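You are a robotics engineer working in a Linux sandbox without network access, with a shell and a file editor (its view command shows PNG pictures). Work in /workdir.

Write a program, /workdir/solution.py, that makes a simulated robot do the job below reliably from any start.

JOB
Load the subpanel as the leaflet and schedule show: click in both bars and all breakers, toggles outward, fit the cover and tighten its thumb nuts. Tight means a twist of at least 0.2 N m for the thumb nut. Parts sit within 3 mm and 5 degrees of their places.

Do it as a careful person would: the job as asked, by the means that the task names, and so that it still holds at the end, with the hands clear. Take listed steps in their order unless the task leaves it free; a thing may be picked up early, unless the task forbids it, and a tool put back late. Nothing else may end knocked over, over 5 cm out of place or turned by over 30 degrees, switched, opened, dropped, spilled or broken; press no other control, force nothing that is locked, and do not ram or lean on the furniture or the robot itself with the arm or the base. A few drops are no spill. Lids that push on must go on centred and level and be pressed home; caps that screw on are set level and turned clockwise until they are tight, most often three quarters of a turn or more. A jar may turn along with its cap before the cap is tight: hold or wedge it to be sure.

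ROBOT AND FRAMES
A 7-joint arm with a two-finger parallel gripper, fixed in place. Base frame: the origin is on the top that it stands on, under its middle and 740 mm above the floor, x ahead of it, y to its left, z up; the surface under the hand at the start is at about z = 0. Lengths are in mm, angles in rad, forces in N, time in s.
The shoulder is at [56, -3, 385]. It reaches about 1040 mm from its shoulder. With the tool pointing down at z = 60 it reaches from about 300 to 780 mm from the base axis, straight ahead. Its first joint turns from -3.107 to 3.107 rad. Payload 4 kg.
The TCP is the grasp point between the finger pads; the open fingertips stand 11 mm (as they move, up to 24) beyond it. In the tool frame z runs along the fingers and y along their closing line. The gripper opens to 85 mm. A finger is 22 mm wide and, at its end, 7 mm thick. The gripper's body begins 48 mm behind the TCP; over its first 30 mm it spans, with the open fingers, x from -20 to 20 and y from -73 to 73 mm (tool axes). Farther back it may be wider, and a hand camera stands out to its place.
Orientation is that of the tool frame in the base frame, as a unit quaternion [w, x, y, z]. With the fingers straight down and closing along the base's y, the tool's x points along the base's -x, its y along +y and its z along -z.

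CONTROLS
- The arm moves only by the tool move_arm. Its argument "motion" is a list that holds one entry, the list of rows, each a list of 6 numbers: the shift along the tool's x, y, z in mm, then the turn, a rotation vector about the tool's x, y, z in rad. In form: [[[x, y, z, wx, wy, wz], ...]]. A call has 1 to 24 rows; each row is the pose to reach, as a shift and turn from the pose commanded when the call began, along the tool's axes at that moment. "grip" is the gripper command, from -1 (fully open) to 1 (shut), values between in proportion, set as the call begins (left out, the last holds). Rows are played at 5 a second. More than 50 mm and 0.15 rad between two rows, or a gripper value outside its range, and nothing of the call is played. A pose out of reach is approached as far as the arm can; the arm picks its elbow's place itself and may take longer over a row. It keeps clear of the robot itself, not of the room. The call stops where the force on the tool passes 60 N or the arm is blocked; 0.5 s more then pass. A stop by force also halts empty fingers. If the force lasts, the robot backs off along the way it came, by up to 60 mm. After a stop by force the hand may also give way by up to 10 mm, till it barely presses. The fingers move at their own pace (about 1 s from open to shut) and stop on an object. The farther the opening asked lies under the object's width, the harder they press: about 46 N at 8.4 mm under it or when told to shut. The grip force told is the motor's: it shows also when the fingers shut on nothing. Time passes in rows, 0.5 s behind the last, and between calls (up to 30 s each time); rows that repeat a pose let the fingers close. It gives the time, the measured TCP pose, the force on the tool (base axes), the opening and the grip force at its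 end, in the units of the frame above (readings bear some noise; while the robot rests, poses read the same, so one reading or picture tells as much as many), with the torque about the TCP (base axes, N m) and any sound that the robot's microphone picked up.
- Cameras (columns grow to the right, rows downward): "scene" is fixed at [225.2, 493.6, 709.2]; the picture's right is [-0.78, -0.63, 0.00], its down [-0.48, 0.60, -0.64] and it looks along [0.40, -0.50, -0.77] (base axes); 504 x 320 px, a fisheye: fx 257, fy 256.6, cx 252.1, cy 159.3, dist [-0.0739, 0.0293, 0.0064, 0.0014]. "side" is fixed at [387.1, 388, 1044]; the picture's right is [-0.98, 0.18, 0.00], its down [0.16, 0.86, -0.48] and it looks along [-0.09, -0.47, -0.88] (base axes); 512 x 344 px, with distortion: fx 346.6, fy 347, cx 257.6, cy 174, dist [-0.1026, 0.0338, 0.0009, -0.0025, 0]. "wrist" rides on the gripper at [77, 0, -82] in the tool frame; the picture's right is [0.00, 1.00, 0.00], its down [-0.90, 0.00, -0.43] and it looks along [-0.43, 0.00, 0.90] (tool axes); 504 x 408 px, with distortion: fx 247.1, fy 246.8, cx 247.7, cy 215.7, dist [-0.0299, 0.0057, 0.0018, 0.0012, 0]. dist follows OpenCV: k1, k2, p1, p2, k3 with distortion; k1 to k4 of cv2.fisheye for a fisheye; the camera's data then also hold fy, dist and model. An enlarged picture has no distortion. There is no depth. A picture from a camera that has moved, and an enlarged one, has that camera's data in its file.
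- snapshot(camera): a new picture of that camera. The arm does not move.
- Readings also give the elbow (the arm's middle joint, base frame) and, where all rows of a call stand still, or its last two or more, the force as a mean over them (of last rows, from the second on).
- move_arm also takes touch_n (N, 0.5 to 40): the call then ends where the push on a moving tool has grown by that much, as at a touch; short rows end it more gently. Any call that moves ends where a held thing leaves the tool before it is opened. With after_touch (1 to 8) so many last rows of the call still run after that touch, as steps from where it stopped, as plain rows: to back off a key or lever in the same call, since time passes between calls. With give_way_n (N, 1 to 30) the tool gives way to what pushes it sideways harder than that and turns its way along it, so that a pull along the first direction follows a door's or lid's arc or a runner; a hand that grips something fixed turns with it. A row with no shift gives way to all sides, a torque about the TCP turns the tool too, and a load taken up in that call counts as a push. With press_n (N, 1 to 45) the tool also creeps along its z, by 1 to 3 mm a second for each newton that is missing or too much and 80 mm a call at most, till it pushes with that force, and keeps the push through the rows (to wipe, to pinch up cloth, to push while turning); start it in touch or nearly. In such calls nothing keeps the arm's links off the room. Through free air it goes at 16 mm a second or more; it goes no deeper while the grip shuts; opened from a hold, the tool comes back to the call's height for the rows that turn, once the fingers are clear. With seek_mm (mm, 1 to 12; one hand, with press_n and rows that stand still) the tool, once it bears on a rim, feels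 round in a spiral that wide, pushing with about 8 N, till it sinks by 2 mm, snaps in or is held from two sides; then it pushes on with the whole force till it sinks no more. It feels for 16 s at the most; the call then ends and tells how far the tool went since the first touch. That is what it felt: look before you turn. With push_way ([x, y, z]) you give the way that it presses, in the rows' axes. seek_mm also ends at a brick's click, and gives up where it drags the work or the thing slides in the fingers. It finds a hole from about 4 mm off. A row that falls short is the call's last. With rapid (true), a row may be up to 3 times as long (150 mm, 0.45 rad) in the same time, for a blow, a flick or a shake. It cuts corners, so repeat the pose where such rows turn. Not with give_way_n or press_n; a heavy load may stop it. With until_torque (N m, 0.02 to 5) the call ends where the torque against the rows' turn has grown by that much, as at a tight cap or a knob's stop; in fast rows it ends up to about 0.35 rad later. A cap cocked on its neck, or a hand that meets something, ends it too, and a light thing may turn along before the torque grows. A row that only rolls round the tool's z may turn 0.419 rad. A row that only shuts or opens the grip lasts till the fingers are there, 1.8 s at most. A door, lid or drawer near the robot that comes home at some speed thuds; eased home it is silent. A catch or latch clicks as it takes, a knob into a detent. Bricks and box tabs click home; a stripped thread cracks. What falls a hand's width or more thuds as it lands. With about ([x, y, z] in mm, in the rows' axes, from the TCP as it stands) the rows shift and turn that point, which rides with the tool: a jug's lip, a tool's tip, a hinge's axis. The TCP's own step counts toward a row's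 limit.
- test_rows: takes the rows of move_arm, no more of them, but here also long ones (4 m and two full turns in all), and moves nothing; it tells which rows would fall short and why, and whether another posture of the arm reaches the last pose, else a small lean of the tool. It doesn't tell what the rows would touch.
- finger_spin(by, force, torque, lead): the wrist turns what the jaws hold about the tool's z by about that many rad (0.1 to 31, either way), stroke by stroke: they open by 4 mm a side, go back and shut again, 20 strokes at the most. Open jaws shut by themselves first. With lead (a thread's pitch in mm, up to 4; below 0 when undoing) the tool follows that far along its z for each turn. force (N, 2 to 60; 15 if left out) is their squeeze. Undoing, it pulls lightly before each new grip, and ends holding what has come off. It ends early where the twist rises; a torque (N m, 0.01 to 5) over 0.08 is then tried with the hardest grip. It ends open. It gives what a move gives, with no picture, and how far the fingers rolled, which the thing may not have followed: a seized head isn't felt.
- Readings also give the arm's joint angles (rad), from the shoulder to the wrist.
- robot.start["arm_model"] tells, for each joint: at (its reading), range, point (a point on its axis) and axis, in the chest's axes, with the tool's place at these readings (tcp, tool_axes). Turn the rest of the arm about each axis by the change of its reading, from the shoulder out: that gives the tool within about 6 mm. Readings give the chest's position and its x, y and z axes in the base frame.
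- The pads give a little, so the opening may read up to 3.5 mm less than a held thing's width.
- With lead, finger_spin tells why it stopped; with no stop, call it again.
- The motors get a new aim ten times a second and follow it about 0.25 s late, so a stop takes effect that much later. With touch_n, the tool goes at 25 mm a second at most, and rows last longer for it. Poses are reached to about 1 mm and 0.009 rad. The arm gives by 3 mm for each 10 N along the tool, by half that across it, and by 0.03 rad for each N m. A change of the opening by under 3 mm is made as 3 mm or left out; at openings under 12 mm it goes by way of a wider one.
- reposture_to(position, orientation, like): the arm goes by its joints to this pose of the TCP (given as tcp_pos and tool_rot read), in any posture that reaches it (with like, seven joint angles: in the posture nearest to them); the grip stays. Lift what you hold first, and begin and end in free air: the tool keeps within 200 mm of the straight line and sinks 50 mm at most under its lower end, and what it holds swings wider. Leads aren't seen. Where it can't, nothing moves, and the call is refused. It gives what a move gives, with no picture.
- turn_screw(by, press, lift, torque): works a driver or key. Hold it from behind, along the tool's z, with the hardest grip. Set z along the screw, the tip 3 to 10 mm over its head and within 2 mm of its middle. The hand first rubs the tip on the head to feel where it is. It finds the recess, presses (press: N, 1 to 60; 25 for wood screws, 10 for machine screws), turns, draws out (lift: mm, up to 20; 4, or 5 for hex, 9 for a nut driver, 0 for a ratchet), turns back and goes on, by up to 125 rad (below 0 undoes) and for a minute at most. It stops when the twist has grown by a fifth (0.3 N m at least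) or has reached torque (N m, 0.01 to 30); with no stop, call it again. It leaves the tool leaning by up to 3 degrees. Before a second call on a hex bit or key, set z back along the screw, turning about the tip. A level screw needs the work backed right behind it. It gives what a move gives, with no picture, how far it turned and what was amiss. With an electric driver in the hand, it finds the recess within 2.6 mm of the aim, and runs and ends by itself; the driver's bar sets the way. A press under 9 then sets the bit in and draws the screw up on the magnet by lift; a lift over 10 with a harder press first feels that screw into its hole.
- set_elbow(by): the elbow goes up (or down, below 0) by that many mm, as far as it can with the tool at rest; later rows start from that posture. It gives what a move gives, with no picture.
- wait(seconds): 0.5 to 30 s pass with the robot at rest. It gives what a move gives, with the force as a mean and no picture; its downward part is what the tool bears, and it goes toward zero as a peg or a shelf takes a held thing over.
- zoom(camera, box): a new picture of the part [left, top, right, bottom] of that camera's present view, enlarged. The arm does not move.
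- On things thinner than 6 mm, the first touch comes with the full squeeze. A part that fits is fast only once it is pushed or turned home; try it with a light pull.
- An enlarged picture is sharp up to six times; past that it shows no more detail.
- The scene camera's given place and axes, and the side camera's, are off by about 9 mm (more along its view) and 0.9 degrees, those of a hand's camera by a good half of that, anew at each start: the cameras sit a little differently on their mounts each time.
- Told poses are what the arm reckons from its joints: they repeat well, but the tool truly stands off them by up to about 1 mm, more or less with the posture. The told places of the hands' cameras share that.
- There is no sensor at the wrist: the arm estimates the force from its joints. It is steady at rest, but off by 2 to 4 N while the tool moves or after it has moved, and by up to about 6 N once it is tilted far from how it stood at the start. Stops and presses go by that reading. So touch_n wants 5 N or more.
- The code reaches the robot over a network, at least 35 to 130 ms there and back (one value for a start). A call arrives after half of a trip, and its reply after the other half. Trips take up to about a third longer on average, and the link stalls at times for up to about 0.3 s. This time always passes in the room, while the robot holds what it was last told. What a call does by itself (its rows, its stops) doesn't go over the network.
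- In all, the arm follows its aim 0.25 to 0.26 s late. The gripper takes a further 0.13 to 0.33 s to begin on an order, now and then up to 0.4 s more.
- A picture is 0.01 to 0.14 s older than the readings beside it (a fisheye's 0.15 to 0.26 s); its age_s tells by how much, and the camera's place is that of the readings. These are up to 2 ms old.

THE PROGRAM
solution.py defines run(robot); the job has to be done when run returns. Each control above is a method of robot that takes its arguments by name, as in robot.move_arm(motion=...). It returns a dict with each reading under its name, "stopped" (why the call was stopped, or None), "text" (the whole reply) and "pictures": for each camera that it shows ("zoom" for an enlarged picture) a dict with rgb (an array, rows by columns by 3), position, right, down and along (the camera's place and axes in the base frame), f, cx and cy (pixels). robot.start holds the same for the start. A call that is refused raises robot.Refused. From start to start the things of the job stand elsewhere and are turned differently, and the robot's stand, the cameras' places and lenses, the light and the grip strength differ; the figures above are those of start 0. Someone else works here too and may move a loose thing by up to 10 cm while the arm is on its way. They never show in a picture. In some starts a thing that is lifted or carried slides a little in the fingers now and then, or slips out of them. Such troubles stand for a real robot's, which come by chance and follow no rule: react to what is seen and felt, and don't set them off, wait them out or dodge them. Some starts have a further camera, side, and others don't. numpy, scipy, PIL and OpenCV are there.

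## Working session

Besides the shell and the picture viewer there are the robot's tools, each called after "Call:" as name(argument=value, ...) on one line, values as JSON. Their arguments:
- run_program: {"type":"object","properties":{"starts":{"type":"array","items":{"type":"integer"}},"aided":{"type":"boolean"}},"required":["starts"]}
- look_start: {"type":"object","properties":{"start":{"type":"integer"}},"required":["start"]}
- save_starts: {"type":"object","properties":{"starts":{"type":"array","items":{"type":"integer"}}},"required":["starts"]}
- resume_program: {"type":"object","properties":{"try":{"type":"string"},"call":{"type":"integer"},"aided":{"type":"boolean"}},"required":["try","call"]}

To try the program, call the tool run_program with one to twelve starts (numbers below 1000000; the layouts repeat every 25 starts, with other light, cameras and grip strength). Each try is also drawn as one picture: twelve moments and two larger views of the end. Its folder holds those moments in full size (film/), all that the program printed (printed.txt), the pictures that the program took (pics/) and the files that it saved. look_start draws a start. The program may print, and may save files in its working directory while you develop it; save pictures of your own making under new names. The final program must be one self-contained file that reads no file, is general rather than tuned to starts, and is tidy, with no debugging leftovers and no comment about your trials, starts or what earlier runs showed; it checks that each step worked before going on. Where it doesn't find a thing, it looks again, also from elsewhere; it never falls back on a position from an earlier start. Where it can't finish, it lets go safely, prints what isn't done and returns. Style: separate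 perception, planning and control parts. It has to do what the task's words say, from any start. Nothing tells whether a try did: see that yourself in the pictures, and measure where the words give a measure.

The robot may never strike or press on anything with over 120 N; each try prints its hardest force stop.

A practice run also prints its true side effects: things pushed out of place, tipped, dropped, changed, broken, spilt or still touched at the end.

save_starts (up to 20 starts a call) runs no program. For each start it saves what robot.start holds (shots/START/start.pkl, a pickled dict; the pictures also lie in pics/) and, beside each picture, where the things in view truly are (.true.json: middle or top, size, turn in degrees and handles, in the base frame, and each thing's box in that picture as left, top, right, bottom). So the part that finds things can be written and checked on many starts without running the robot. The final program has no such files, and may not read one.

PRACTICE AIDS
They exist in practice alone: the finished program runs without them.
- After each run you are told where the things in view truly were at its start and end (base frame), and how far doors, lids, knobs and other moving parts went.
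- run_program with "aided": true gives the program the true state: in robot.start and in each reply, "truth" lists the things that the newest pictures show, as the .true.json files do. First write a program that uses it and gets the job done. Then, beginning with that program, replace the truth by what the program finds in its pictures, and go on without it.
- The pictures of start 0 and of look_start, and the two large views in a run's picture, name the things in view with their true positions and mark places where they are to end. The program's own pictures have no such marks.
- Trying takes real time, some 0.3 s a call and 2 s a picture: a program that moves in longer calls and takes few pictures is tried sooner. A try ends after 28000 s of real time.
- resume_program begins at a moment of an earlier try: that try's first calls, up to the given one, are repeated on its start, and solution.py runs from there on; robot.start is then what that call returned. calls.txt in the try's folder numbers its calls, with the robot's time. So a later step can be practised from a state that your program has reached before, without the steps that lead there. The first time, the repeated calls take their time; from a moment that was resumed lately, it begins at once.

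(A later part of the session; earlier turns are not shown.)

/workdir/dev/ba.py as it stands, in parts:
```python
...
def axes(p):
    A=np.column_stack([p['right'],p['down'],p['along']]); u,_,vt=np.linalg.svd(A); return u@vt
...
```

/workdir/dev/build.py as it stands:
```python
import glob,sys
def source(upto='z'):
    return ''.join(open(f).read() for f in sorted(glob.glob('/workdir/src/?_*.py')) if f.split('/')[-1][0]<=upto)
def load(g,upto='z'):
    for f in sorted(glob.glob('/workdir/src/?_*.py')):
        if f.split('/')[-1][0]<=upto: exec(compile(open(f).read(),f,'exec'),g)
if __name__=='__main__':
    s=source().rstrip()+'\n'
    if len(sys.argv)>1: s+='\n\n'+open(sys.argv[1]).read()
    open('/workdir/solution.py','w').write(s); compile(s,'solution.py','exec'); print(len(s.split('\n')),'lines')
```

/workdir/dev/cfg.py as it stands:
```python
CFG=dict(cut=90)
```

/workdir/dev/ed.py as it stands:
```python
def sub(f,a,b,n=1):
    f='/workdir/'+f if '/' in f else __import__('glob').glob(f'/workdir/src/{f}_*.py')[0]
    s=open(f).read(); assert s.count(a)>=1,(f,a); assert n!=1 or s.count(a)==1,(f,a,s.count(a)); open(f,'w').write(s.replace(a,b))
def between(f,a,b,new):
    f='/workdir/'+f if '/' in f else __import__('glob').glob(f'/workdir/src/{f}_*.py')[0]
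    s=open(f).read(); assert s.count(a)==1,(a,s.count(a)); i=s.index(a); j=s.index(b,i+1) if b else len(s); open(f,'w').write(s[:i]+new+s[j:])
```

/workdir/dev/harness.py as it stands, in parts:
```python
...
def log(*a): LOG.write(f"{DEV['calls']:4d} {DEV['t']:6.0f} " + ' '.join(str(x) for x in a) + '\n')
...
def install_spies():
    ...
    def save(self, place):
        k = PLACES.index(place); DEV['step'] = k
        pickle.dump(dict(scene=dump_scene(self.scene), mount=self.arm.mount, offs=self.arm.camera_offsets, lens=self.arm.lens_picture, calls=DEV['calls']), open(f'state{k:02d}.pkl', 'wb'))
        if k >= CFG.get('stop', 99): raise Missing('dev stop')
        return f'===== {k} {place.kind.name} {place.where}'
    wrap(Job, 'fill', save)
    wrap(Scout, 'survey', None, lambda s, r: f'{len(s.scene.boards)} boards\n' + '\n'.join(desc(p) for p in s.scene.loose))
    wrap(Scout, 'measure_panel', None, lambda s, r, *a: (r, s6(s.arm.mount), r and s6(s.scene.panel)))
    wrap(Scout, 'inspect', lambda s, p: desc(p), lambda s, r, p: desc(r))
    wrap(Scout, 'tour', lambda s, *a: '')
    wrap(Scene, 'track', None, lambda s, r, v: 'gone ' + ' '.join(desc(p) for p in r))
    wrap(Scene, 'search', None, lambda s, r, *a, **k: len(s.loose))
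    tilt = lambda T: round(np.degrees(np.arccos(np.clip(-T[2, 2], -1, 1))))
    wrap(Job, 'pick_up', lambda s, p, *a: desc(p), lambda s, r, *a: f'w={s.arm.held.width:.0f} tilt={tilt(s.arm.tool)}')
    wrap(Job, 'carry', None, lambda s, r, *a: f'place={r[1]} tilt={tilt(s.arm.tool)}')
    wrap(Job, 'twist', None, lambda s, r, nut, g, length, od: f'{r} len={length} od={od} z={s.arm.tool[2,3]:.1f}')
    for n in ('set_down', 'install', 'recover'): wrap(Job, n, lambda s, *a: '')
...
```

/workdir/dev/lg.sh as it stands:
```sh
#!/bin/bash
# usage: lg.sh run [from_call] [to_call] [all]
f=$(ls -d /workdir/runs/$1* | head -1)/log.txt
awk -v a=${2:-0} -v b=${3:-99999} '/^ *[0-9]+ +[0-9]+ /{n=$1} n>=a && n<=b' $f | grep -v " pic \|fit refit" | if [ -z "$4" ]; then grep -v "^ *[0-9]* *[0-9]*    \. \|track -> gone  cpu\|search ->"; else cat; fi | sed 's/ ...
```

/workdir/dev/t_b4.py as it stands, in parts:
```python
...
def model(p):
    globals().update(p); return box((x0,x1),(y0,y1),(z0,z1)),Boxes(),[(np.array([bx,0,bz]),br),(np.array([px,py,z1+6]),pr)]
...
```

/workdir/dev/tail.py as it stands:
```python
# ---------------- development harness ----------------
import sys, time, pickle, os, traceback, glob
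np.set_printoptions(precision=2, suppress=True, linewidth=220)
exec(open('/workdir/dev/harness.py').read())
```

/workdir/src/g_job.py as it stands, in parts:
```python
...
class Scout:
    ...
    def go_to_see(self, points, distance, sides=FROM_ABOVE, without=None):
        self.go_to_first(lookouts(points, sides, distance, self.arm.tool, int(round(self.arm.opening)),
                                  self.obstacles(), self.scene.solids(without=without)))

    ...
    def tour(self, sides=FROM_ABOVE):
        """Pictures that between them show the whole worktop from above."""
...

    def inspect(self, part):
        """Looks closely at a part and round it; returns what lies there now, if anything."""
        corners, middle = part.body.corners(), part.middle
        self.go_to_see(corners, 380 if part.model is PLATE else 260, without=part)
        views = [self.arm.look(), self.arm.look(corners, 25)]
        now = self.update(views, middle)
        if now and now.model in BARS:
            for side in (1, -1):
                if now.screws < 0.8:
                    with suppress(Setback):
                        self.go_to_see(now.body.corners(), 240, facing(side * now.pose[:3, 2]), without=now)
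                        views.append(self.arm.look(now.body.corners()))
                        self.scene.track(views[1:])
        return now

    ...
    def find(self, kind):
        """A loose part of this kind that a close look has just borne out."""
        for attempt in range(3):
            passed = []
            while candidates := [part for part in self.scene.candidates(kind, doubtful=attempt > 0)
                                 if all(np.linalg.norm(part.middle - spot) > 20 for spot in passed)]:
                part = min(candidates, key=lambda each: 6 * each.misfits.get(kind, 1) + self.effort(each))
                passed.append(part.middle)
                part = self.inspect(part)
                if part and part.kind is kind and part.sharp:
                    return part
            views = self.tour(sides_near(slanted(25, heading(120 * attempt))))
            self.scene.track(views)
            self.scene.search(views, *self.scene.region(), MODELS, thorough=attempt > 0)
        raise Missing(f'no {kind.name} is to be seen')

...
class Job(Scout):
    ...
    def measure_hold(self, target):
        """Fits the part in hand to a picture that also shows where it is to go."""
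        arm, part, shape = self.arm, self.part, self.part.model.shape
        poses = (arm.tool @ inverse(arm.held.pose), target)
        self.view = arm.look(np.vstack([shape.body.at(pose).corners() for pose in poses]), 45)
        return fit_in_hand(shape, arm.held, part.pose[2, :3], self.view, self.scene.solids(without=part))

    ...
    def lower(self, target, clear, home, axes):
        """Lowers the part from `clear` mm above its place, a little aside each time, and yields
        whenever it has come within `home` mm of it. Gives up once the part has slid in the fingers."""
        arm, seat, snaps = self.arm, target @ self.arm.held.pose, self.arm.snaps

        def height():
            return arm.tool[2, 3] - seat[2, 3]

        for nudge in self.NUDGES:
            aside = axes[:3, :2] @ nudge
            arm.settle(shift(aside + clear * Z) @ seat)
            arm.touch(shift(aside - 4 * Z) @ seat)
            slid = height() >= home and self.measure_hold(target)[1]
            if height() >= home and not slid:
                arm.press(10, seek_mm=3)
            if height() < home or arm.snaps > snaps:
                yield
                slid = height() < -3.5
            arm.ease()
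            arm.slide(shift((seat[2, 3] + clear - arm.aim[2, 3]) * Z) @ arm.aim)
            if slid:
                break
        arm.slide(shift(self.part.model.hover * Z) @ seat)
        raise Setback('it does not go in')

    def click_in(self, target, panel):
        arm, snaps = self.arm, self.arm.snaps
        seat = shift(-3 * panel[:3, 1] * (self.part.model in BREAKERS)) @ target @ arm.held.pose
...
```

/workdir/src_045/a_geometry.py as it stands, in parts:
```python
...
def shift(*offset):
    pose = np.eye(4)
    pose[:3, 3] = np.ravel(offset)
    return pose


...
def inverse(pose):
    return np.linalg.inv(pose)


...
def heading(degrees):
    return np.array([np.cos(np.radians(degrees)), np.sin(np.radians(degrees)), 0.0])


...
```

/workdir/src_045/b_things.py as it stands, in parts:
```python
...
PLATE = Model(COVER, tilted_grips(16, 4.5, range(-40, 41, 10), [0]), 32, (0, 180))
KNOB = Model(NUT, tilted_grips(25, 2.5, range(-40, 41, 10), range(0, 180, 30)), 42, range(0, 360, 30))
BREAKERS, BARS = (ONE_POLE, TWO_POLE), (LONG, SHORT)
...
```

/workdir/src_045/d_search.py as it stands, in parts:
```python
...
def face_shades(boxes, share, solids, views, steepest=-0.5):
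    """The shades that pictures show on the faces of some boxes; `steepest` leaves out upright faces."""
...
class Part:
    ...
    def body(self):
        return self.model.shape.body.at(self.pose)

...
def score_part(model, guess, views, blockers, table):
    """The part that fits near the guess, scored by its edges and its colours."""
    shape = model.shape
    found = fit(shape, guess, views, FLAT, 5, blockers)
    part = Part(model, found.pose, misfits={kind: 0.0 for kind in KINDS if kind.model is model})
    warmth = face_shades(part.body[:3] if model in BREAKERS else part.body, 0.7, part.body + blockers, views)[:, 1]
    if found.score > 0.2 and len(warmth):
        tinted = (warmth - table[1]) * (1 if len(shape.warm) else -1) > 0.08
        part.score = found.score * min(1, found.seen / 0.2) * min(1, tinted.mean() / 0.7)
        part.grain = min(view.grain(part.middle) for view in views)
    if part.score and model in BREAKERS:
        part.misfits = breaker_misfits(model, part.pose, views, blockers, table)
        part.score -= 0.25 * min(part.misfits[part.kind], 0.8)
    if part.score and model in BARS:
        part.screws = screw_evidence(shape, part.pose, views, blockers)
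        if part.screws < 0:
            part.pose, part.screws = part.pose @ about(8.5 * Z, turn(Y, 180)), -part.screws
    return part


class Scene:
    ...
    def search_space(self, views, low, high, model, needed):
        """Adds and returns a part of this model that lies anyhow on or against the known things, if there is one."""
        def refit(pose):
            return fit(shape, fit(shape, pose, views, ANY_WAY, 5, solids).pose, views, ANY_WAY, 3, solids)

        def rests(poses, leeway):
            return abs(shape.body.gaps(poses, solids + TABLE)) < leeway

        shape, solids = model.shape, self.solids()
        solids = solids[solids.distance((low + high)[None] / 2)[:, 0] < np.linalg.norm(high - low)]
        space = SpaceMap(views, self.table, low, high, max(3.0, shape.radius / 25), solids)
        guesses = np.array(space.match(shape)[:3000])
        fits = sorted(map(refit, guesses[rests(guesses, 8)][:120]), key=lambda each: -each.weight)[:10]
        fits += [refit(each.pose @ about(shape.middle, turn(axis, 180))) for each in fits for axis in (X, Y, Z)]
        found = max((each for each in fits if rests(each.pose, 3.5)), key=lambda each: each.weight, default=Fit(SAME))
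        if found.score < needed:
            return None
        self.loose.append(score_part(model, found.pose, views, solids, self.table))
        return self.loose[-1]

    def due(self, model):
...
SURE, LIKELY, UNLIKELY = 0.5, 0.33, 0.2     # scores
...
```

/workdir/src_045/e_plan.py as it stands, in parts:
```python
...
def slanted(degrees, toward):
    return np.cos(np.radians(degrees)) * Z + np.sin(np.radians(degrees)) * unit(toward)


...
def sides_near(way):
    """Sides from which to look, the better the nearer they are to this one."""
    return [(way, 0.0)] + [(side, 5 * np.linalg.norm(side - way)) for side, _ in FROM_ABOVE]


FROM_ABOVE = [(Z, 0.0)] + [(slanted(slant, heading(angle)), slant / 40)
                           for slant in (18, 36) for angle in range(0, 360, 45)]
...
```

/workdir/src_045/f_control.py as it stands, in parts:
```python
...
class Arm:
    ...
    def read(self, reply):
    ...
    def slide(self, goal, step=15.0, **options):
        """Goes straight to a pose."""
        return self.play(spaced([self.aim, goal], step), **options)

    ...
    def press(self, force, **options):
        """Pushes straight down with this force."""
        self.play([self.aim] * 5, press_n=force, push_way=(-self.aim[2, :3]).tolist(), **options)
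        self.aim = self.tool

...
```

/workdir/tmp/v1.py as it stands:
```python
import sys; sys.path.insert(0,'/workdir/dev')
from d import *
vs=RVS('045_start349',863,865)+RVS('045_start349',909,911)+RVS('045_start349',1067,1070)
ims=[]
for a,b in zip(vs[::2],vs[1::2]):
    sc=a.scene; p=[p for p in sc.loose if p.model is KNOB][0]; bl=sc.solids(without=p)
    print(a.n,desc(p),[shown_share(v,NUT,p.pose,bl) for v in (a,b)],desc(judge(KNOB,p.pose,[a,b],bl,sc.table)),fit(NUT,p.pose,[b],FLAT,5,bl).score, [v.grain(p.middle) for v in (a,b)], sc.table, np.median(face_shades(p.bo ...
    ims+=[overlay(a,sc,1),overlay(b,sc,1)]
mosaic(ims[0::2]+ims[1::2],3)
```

View /workdir/tmp/m.png

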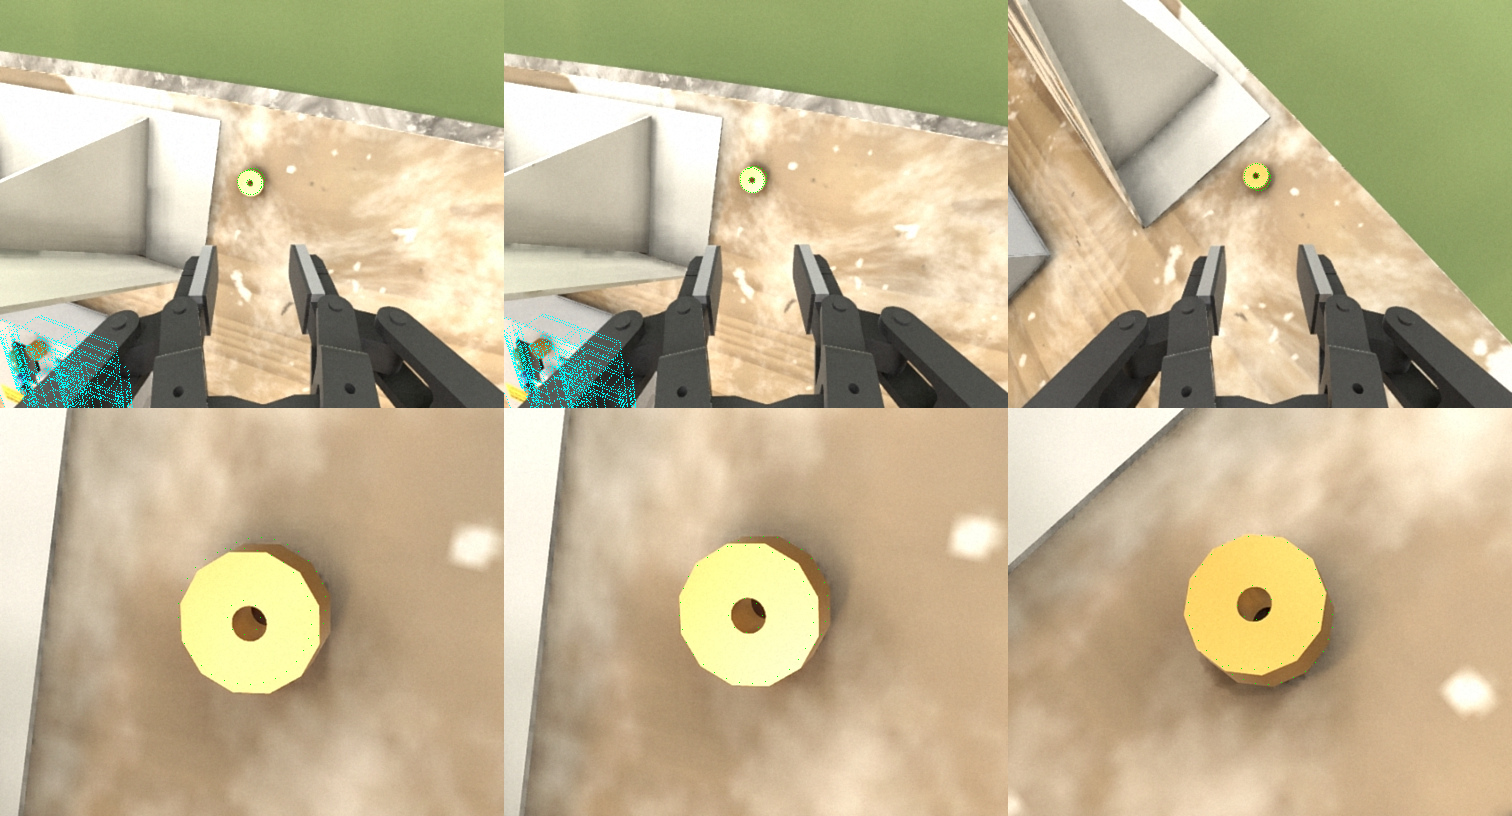

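```bash
cd /workdir; cat > tmp/e1.py <<'EOF'
exec(open('/workdir/dev/ed.py').read())
sub('d', """    warmth = face_shades(part.body[:3] if model in BREAKERS else part.body, 0.7, part.body + blockers, views)[:, 1]
    if found.score > 0.2 and len(warmth):
        tinted = (warmth - table[1]) * (1 if len(shape.warm) else -1) > 0.08
""", """    shades = face_shades(part.body[:3] if model in BREAKERS else part.body, 0.7, part.body + blockers, views)
    if found.score > 0.2 and len(shades):
        tint = [0, 1, model is KNOB] if len(shape.warm) else [0, -1, 0]     # brass that glares turns yellow
        tinted = (shades - table) @ tint > 0.08
""")
sub('d', """        if found.score < needed:
            return None
        self.loose.append(score_part(model, found.pose, views, solids, self.table))
        return self.loose[-1]
""", """        if found.score > needed and (part := score_part(model, found.pose, views, solids, self.table)).score > UNLIKELY:
            self.loose.append(part)
            return part
        return None
""")
sub('g', """    def inspect(self, part):""", """    def inspect(self, part, sides):""")
sub('g', """self.go_to_see(corners, 380 if part.model is PLATE else 260, without=part)""", """self.go_to_see(corners, 380 if part.model is PLATE else 260, sides, without=part)""")
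sub('g', """        for attempt in range(3):
            passed = []
""", """        sides = FROM_ABOVE
        for attempt in range(3):
            passed = []
""")
sub('g', "part = self.inspect(part)", "part = self.inspect(part, sides)")
sub('g', """            views = self.tour(sides_near(slanted(25, heading(120 * attempt))))
""", """            sides = sides_near(slanted(25, heading(120 * attempt)))
            views = self.tour(sides)
""")
EOF
python tmp/e1.py; sed -i "s/wrap(Scout, 'inspect', lambda s, p: desc(p), lambda s, r, p: desc(r))/wrap(Scout, 'inspect', lambda s, p, *a: desc(p), lambda s, r, *a: desc(r))/" dev/harness.py; python tmp/v1.py | cut -c1-160; cat > dev/anom.py <<'EOF'
import sys,glob,re
for d in sorted(sum((glob.glob(f'/workdir/runs/{b}_*') for b in sys.argv[1:]),[])):
    L=open(d+'/log.txt').read().split('\n'); out=[]; step='-'
    for l in L:
        w=l.split()
        if '=====' in l: step=w[4]
        if step!='-' and len(w)>2 and w[2]=='tour': out.append(f'{step}:tour@{w[0]}')
        if 'SETBACK' in l and 'cannot get there' not in l: out.append(f"{step}:{' '.join(w[3:7])}@{w[0]}")
        if 'heard: pop' in l or 'thud' in l and 0: out.append(f'{step}:pop@{w[0]}')
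        if 'stops so far' in l and 'force' in l and 'stopped' in l and 'touch' not in l: out.append(f'{step}:FORCE@{w[0]}')
        if 'seek_mm' in l: out.append(f'{step}:seek')
        if 'press_n=45' in l: out.append(f'{step}:45N')
    print(d.split('/')[-1],*out,sep=' | ')
EOF
python dev/anom.py 045
```

```text
864 <thumb nut [ 671 -104    7] +z s=0.51 g=1.1> [np.float64(1.0), np.float64(1.0)] <thumb nut [ 670 -105    7] +z s=0.48 g=0.2> 0.5162082029306784 [np.float64(
910 <thumb nut [ 670 -104    7] +z s=0.61 g=1.3> [np.float64(1.0), np.float64(1.0)] <thumb nut [ 670 -105    7] +z s=0.39 g=0.2> 0.5211439797256339 [np.float64(
1069 <thumb nut [ 671 -105    7] +z s=0.58 g=1.6> [np.float64(1.0), np.float64(1.0)] <thumb nut [ 670 -105    7] +z s=0.53 g=0.2> 0.5357131849185766 [np.float64
045_start326 | 0:seek | 15:seek
045_start329 | 6:pop@440 | 6:seek | 6:seek | 6:45N | 6:45N | 6:45N | 6:45N | 6:45N | 6:45N | 7:it slipped out of@547
045_start333 | 8:the fingers met something@471 | 8:the fingers met something@495 | 11:it slipped out of@665
045_start334 | 0:seek | 1:seek | 2:45N | 16:seek
045_start335 | 1:it slipped out of@132
045_start336 | 8:seek | 8:seek | 8:seek | 8:seek | 8:seek | 8:seek | 8:seek | 8:seek | 11:45N
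045_start337 | 16:seek
045_start338 | 3:it is no longer@204 | 6:the fingers met something@352 | 6:it is no longer@382 | 8:it slipped out of@478
045_start346 | 1:it slipped out of@172
045_start349 | 0:it is no longer@86 | 3:the fingers met something@225 | 15:seek | 16:tour@865 | 16:tour@911 | 16:tour@967 | 16:no thumb nut is@1020 | 16:it is no longer@1033 | 16:there is no room@1043 | 16:seek
```

```bash
cd /workdir; W=175 dev/lg.sh 045_start329 434 458 all | sed 's/ q \[[^]]*\] el [0-9]*//; s/ Tz [-0-9.]*//; s/push_way= //'; W=150 dev/lg.sh 045_start329 458 530 all | grep "press_n\|=====" | sed 's/ q \[[^]]*\] el [0-9]*//; s/ Tz [-0-9.]*//; s/push_way= //'
```

```text
 434 843 . 14 touch_n=10 p [254.5 291.4 93.1] F [-1.5 -0.4 1.4] op 41.9
 435 844 . 1 p [258.2 291.7 91.1] F [-0.7 -0.1 -0.2] op 41.9
 436 845 . 1 p [257.9 292.2 90.6] F [-0.1 -2.2 -1.1] op 41.9
 437 846 . 1 p [257.8 292.2 90.8] F [-0.3 -2.7 -0.9] op 41.9
 438 847 . 4 touch_n=8.0 p [258.5 291.7 86.8] F [-0.4 -1.3 1.7] op 41.9 stopped in row 4: touch
 439 847 in_hand s=0.51 seen=0.20 w=126 [ 0.1 -0.7 -1.4 0. -0. 0.1] 
 440 856 . 5 press_n=10 seek_mm=3 p [260.7 291.6 87.4] F [-1.4 -0.3 3.6] op 41.9 the tool went since the first touc
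 441 857 . 1 p [260.4 291.5 90.1] F [-0.4 -1.1 0.2] op 41.9 heard: snap, snap
 442 858 . 1 p [257.4 291.7 90.8] F [-0.2 0.6 0.5] op 41.9
 443 859 . 4 touch_n=8.0 p [258.3 291.6 86.8] F [ 2.2 -0.5 1.6] op 41.9 stopped in row 4: touch
 444 859 in_hand s=0.48 seen=0.20 w=119 [-0.3 -1.7 -0.7 0. 0. -0.1] 
 445 870 . 5 press_n=10 seek_mm=3 p [259.2 291.6 85.6] F [1.1 0.6 1.9] op 41.9 the tool went since the first touch
 445 870 let_go snaps=9 pops=2
 446 871 . 1 grip=-0.15 p [259.2 291.6 85.6] F [0.7 0.8 1.6] op 49.2
 447 872 . 3 p [259.3 291.3 120.4] F [-1. 0. 1.2] op 49.2
 448 874 . 3 p [284.4 291.7 116.7] F [-0.6 -0.6 0.8] op 49.2
 449 874 fit take s=0.67 seen=0.29 [-0. 0.7 0.3 -0. -0.1 -0.2]
 450 874 . 1 p [284.3 291.6 116.8] F [-0.6 -0.4 0.9] op 49.2
 451 876 . 7 touch_n=12 p [283.8 291.8 82.4] F [-0.3 0.4 1.3] op 49.2
 452 877 . 1 p [283.8 291.8 82.3] F [1.8 0.5 0.8] op 49.2
 453 879 . 1 grip=1.0 p [283.8 291.3 82.6] F [ 2.3 -2.3 1.7] op 41.9
 454 881 . 5 press_n=32 p [283.9 291.4 82.5] F [-1.5 -5.3 30.9] op 41.9
 455 882 . 5 press_n=45 p [283.9 291.4 82.5] F [-2.7 -7.5 43.4] op 41.9
 455 882 let_go snaps=9 pops=2
 456 883 . 1 p [283.8 291.3 82.5] F [1.7 0.3 7.7] op 41.9
 457 884 . 1 p [283.9 291.3 82.5] F [0.4 1.4 3.7] op 41.9
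 458 885 . 1 grip=-0.15 p [283.7 291. 82.3] F [-0.2 -0.7 0.9] op 49.2
 466 895 . 5 press_n=32 p [310.4 291.7 81.9] F [-4.7 -4.8 31. ] op 41.9
 467 896 . 5 press_n=45 p [310.4 291.5 81.6] F [-5.1 -7.7 45.1] op 41.9
 477 909 . 5 press_n=32 p [334. 291.7 81.9] F [-4.9 -3.1 32.6] op 41.9
 478 911 . 5 press_n=45 p [334. 291.7 81.9] F [-6.7 -5.2 44.3] op 41.9
 490 926 . 5 press_n=32 p [308.4 363.1 66.4] F [-4.1 -8.3 32.7] op 13.9
 491 928 . 5 press_n=45 p [308.4 363.2 66.4] F [ -5.5 -11. 43.6] op 13.9
 506 945 . 5 press_n=32 p [373.6 291.8 82.2] F [-5.2 -5. 30.2] op 41.9
 507 947 . 5 press_n=45 p [373.6 291.8 82.2] F [-8.1 -7.2 43.6] op 41.9
 520 962 . 5 press_n=32 p [314.2 137.2 69.4] F [-2.1 -2.3 32.8] op 13.9
 521 964 . 5 press_n=45 p [314.3 137.2 69.3] F [-3. -3.3 46. ] op 13.9
 524 968 fill ===== 7 ground fault breaker left column, place 6
```

```bash
cd /workdir; n=$(grep -n "===== 8" runs/045_start336/log.txt | awk '{print $2}'); m=$(grep "===== 9" runs/045_start336/log.txt | awk '{print $1}'); W=175 dev/lg.sh 045_start336 0 $m all | tac | sed '/ install $/q' | tac | sed 's/ q \[[^]]*\] el [0-9]*//; s/ Tz [-0-9.]*//; s/push_way= //' | grep "install\|touch_n\|press_n\|in_hand" | cut -c1-150; W=175 dev/lg.sh 045_start336 0 $m | tail -22 | head -8
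```

```text
 519 974 install 
 519 974 fit install s=0.50 seen=0.22 [-0.9 0.9 0.5 -0. 0. 0.1]
 521 980 . 14 touch_n=10 p [ 297.4 -287.1 92.6] F [ 0.3 -1.6 -0.1] op 42.0
 524 982 . 4 touch_n=8.0 p [ 300.2 -290.3 87.3] F [ 1.8 -2.3 0.8] op 42.0 stopped in row 3: touch
 525 982 in_hand s=0.57 seen=0.37 w=264 [ 0. -0.8 -0.8 -0. 0. -0. ] 
 526 1001 . 5 press_n=10 seek_mm=3 p [ 300.1 -291.6 86.9] F [ 1. -1.4 9.8] op 42.3 the tool went since the first tou
 531 1006 . 4 touch_n=8.0 p [ 299.8 -289.9 87.2] F [ 0.8 -2.2 3. ] op 42.3 stopped in row 4: touch
 532 1006 in_hand s=0.54 seen=0.39 w=254 [ 0.1 -1.6 -0.2 -0. -0. 0. ] 
 533 1024 . 5 press_n=10 seek_mm=3 p [ 300.7 -293.2 86.7] F [-4.6 5.8 9.3] op 42.0 the tool went since the first tou
 539 1029 . 4 touch_n=8.0 p [ 300.4 -290.6 86.5] F [ 0.3 -1.2 1.6] op 42.0 stopped in row 3: touch
 540 1029 in_hand s=0.54 seen=0.38 w=247 [ 0.1 -1.9 -0.2 -0.1 -0.1 0. ] 
 541 1048 . 5 press_n=10 seek_mm=3 p [ 299.3 -292.5 86.7] F [0.8 3.6 6.5] op 42.3 the tool went since the first touc
 546 1052 . 4 touch_n=8.0 p [ 300.5 -291. 86.5] F [ 1.4 -0.8 1.3] op 42.0 stopped in row 4: touch
 547 1052 in_hand s=0.51 seen=0.32 w=193 [-0.1 -0.9 -1.3 -0. 0.1 0. ] 
 548 1070 . 5 press_n=10 seek_mm=3 p [ 300.3 -291. 86.4] F [-1.2 1.6 3.5] op 42.0 the tool went since the first touc
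 551 1074 . 5 touch_n=8.0 p [ 300.6 -291.1 86.8] F [-0.4 -2. 1. ] op 42.0 stopped in row 5: touch
 552 1074 in_hand s=0.56 seen=0.32 w=237 [ 0.1 -1.9 -0.9 0.1 0. 0.2] 
 553 1084 . 5 press_n=10 seek_mm=3 p [ 299.4 -292.5 87. ] F [ 0.8 -0.8 2.2] op 42.0 the tool went since the first t
 557 1087 . 4 touch_n=8.0 p [ 298.5 -290.2 90. ] F [ 0.8 -1.4 1.8] op 42.0 stopped in row 3: touch
 558 1087 in_hand s=0.65 seen=0.39 w=354 [ 0. -2.2 -1. -0. 0.1 0.2] 
 559 1101 . 5 press_n=10 seek_mm=3 p [ 299.8 -292.2 86.7] F [-0.1 -0.1 1.4] op 42.0 the tool went since the first to
 564 1105 . 4 touch_n=8.0 p [ 298.6 -289. 90. ] F [-0.6 -0.9 1. ] op 42.0 stopped in row 3: touch
 565 1105 in_hand s=0.62 seen=0.38 w=323 [-0. -2.5 -1.1 -0.1 0. 0.1] 
 566 1119 . 5 press_n=10 seek_mm=3 p [ 301.1 -291.8 86.8] F [-0.8 0.9 2. ] op 42.0 the tool went since the first to
 573 1125 . 4 touch_n=8.0 p [ 300.5 -292.4 86.9] F [ 0.6 -0.6 1.4] op 42.0 stopped in row 4: touch
 574 1125 in_hand s=0.63 seen=0.32 w=291 [ 0. -2.1 -0.8 -0. 0. 0.1] 
 575 1143 . 5 press_n=10 seek_mm=3 p [ 301.7 -292.2 86.3] F [-5.8 -1.4 8.9] op 42.0 the tool went since the first t
 576 1145 . 5 press_n=32 p [ 301.1 -292.1 84.9] F [-10.2 0.3 29.5] op 42.0 heard: snap
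 503 942 in_hand s=0.55 seen=0.25 w=217 [-0.2 -0.2 -1.5 -0. -0.1 -0. ] 
 503 942 carry -> place=False tilt=75 cpu=0.7
 503 942 set_down 
 505 946 let_go snaps=8 pops=0
 507 949 pick_up <20 A brea [532 -40 34] +z s=0.71 g=0.3 mis=0.16/1.35>
 511 960 fit take s=0.73 seen=0.51 [ 1.6 0.6 -0.1 -0. -0. -0.2]
 516 967 pick_up -> w=42 tilt=0 cpu=0.1
 519 974 in_hand s=0.55 seen=0.41 w=295 [ 0.3 0.7 -1. 0. -0. 0. ] 
```

```bash
cd /workdir; cat > tmp/e1.py <<'EOF'
exec(open('/workdir/dev/ed.py').read())
sub('g', """        arm, seat, snaps = self.arm, target @ self.arm.held.pose, self.arm.snaps
""", """        arm, seat, snaps = self.arm, target @ self.arm.held.pose, self.arm.snaps
        creep = np.zeros(3)     # how far feeling about has shifted it in the fingers
""")
sub('g', """            aside = axes[:3, :2] @ nudge
""", """            aside = axes[:3, :2] @ nudge - creep
""")
sub('g', """            if slid:
                break
        arm.slide(shift(self.part.model.hover * Z) @ seat)
""", """            if slid:
                break
            found, slid = self.measure_hold(target)
            if found.score > LIKELY and not slid:
                creep = (found.pose - arm.tool @ inverse(arm.held.pose))[:3, 3] * (X + Y)
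        arm.slide(shift(self.part.model.hover * Z) @ seat)
""")
EOF
python tmp/e1.py; grep -h "pop" runs/0[34]?_*/log.txt | grep heard | sed 's/.*\(press_n=[0-9]*\).*\(heard.*\)/\1 \2/' | cut -c1-100 | sort | uniq -c; grep " 440 .*seek" runs/045_start329/log.txt | cut -c150-400; python dev/build.py dev/tail.py
```

```text
      1  455    869    . 1 p [220.2 143.4  96.1] F [-1.4  5.2 -5.2] Tz 0.1 op 42.0 q [ 0.5  0.7  0.   2.4 -0
      1  460    883    . 1 p [219.2 144.6  96.2] F [ 0.2  1.7 -1.9] Tz 0.03 op 42.0 q [ 0.6  0.7  0.   2.4 -
      1  896   1586    . 1 p [295.7 178.5  64.5] F [-1.7  2.2  4.6] Tz 0.16 op 14.0 q [ 0.5  0.8 -0.   2.2 -
      2 press_n=10 heard: pop stopped in row 5: it sank and bears again, or is held from two sides; the comm
      1 press_n=10 heard: pop stops so far: 1, the hardest at 60 N
      1 press_n=10 heard: pop, pop stopped in row 5: it sank and bears again, or is held from two sides; the
700 the tool went since the first touch: [2.0, -0.4, 0.5] heard: pop, pop stopped in row 5: it sank and bears again, or is held from two sides; the commanded pose is now the measured one
2301 lines
```

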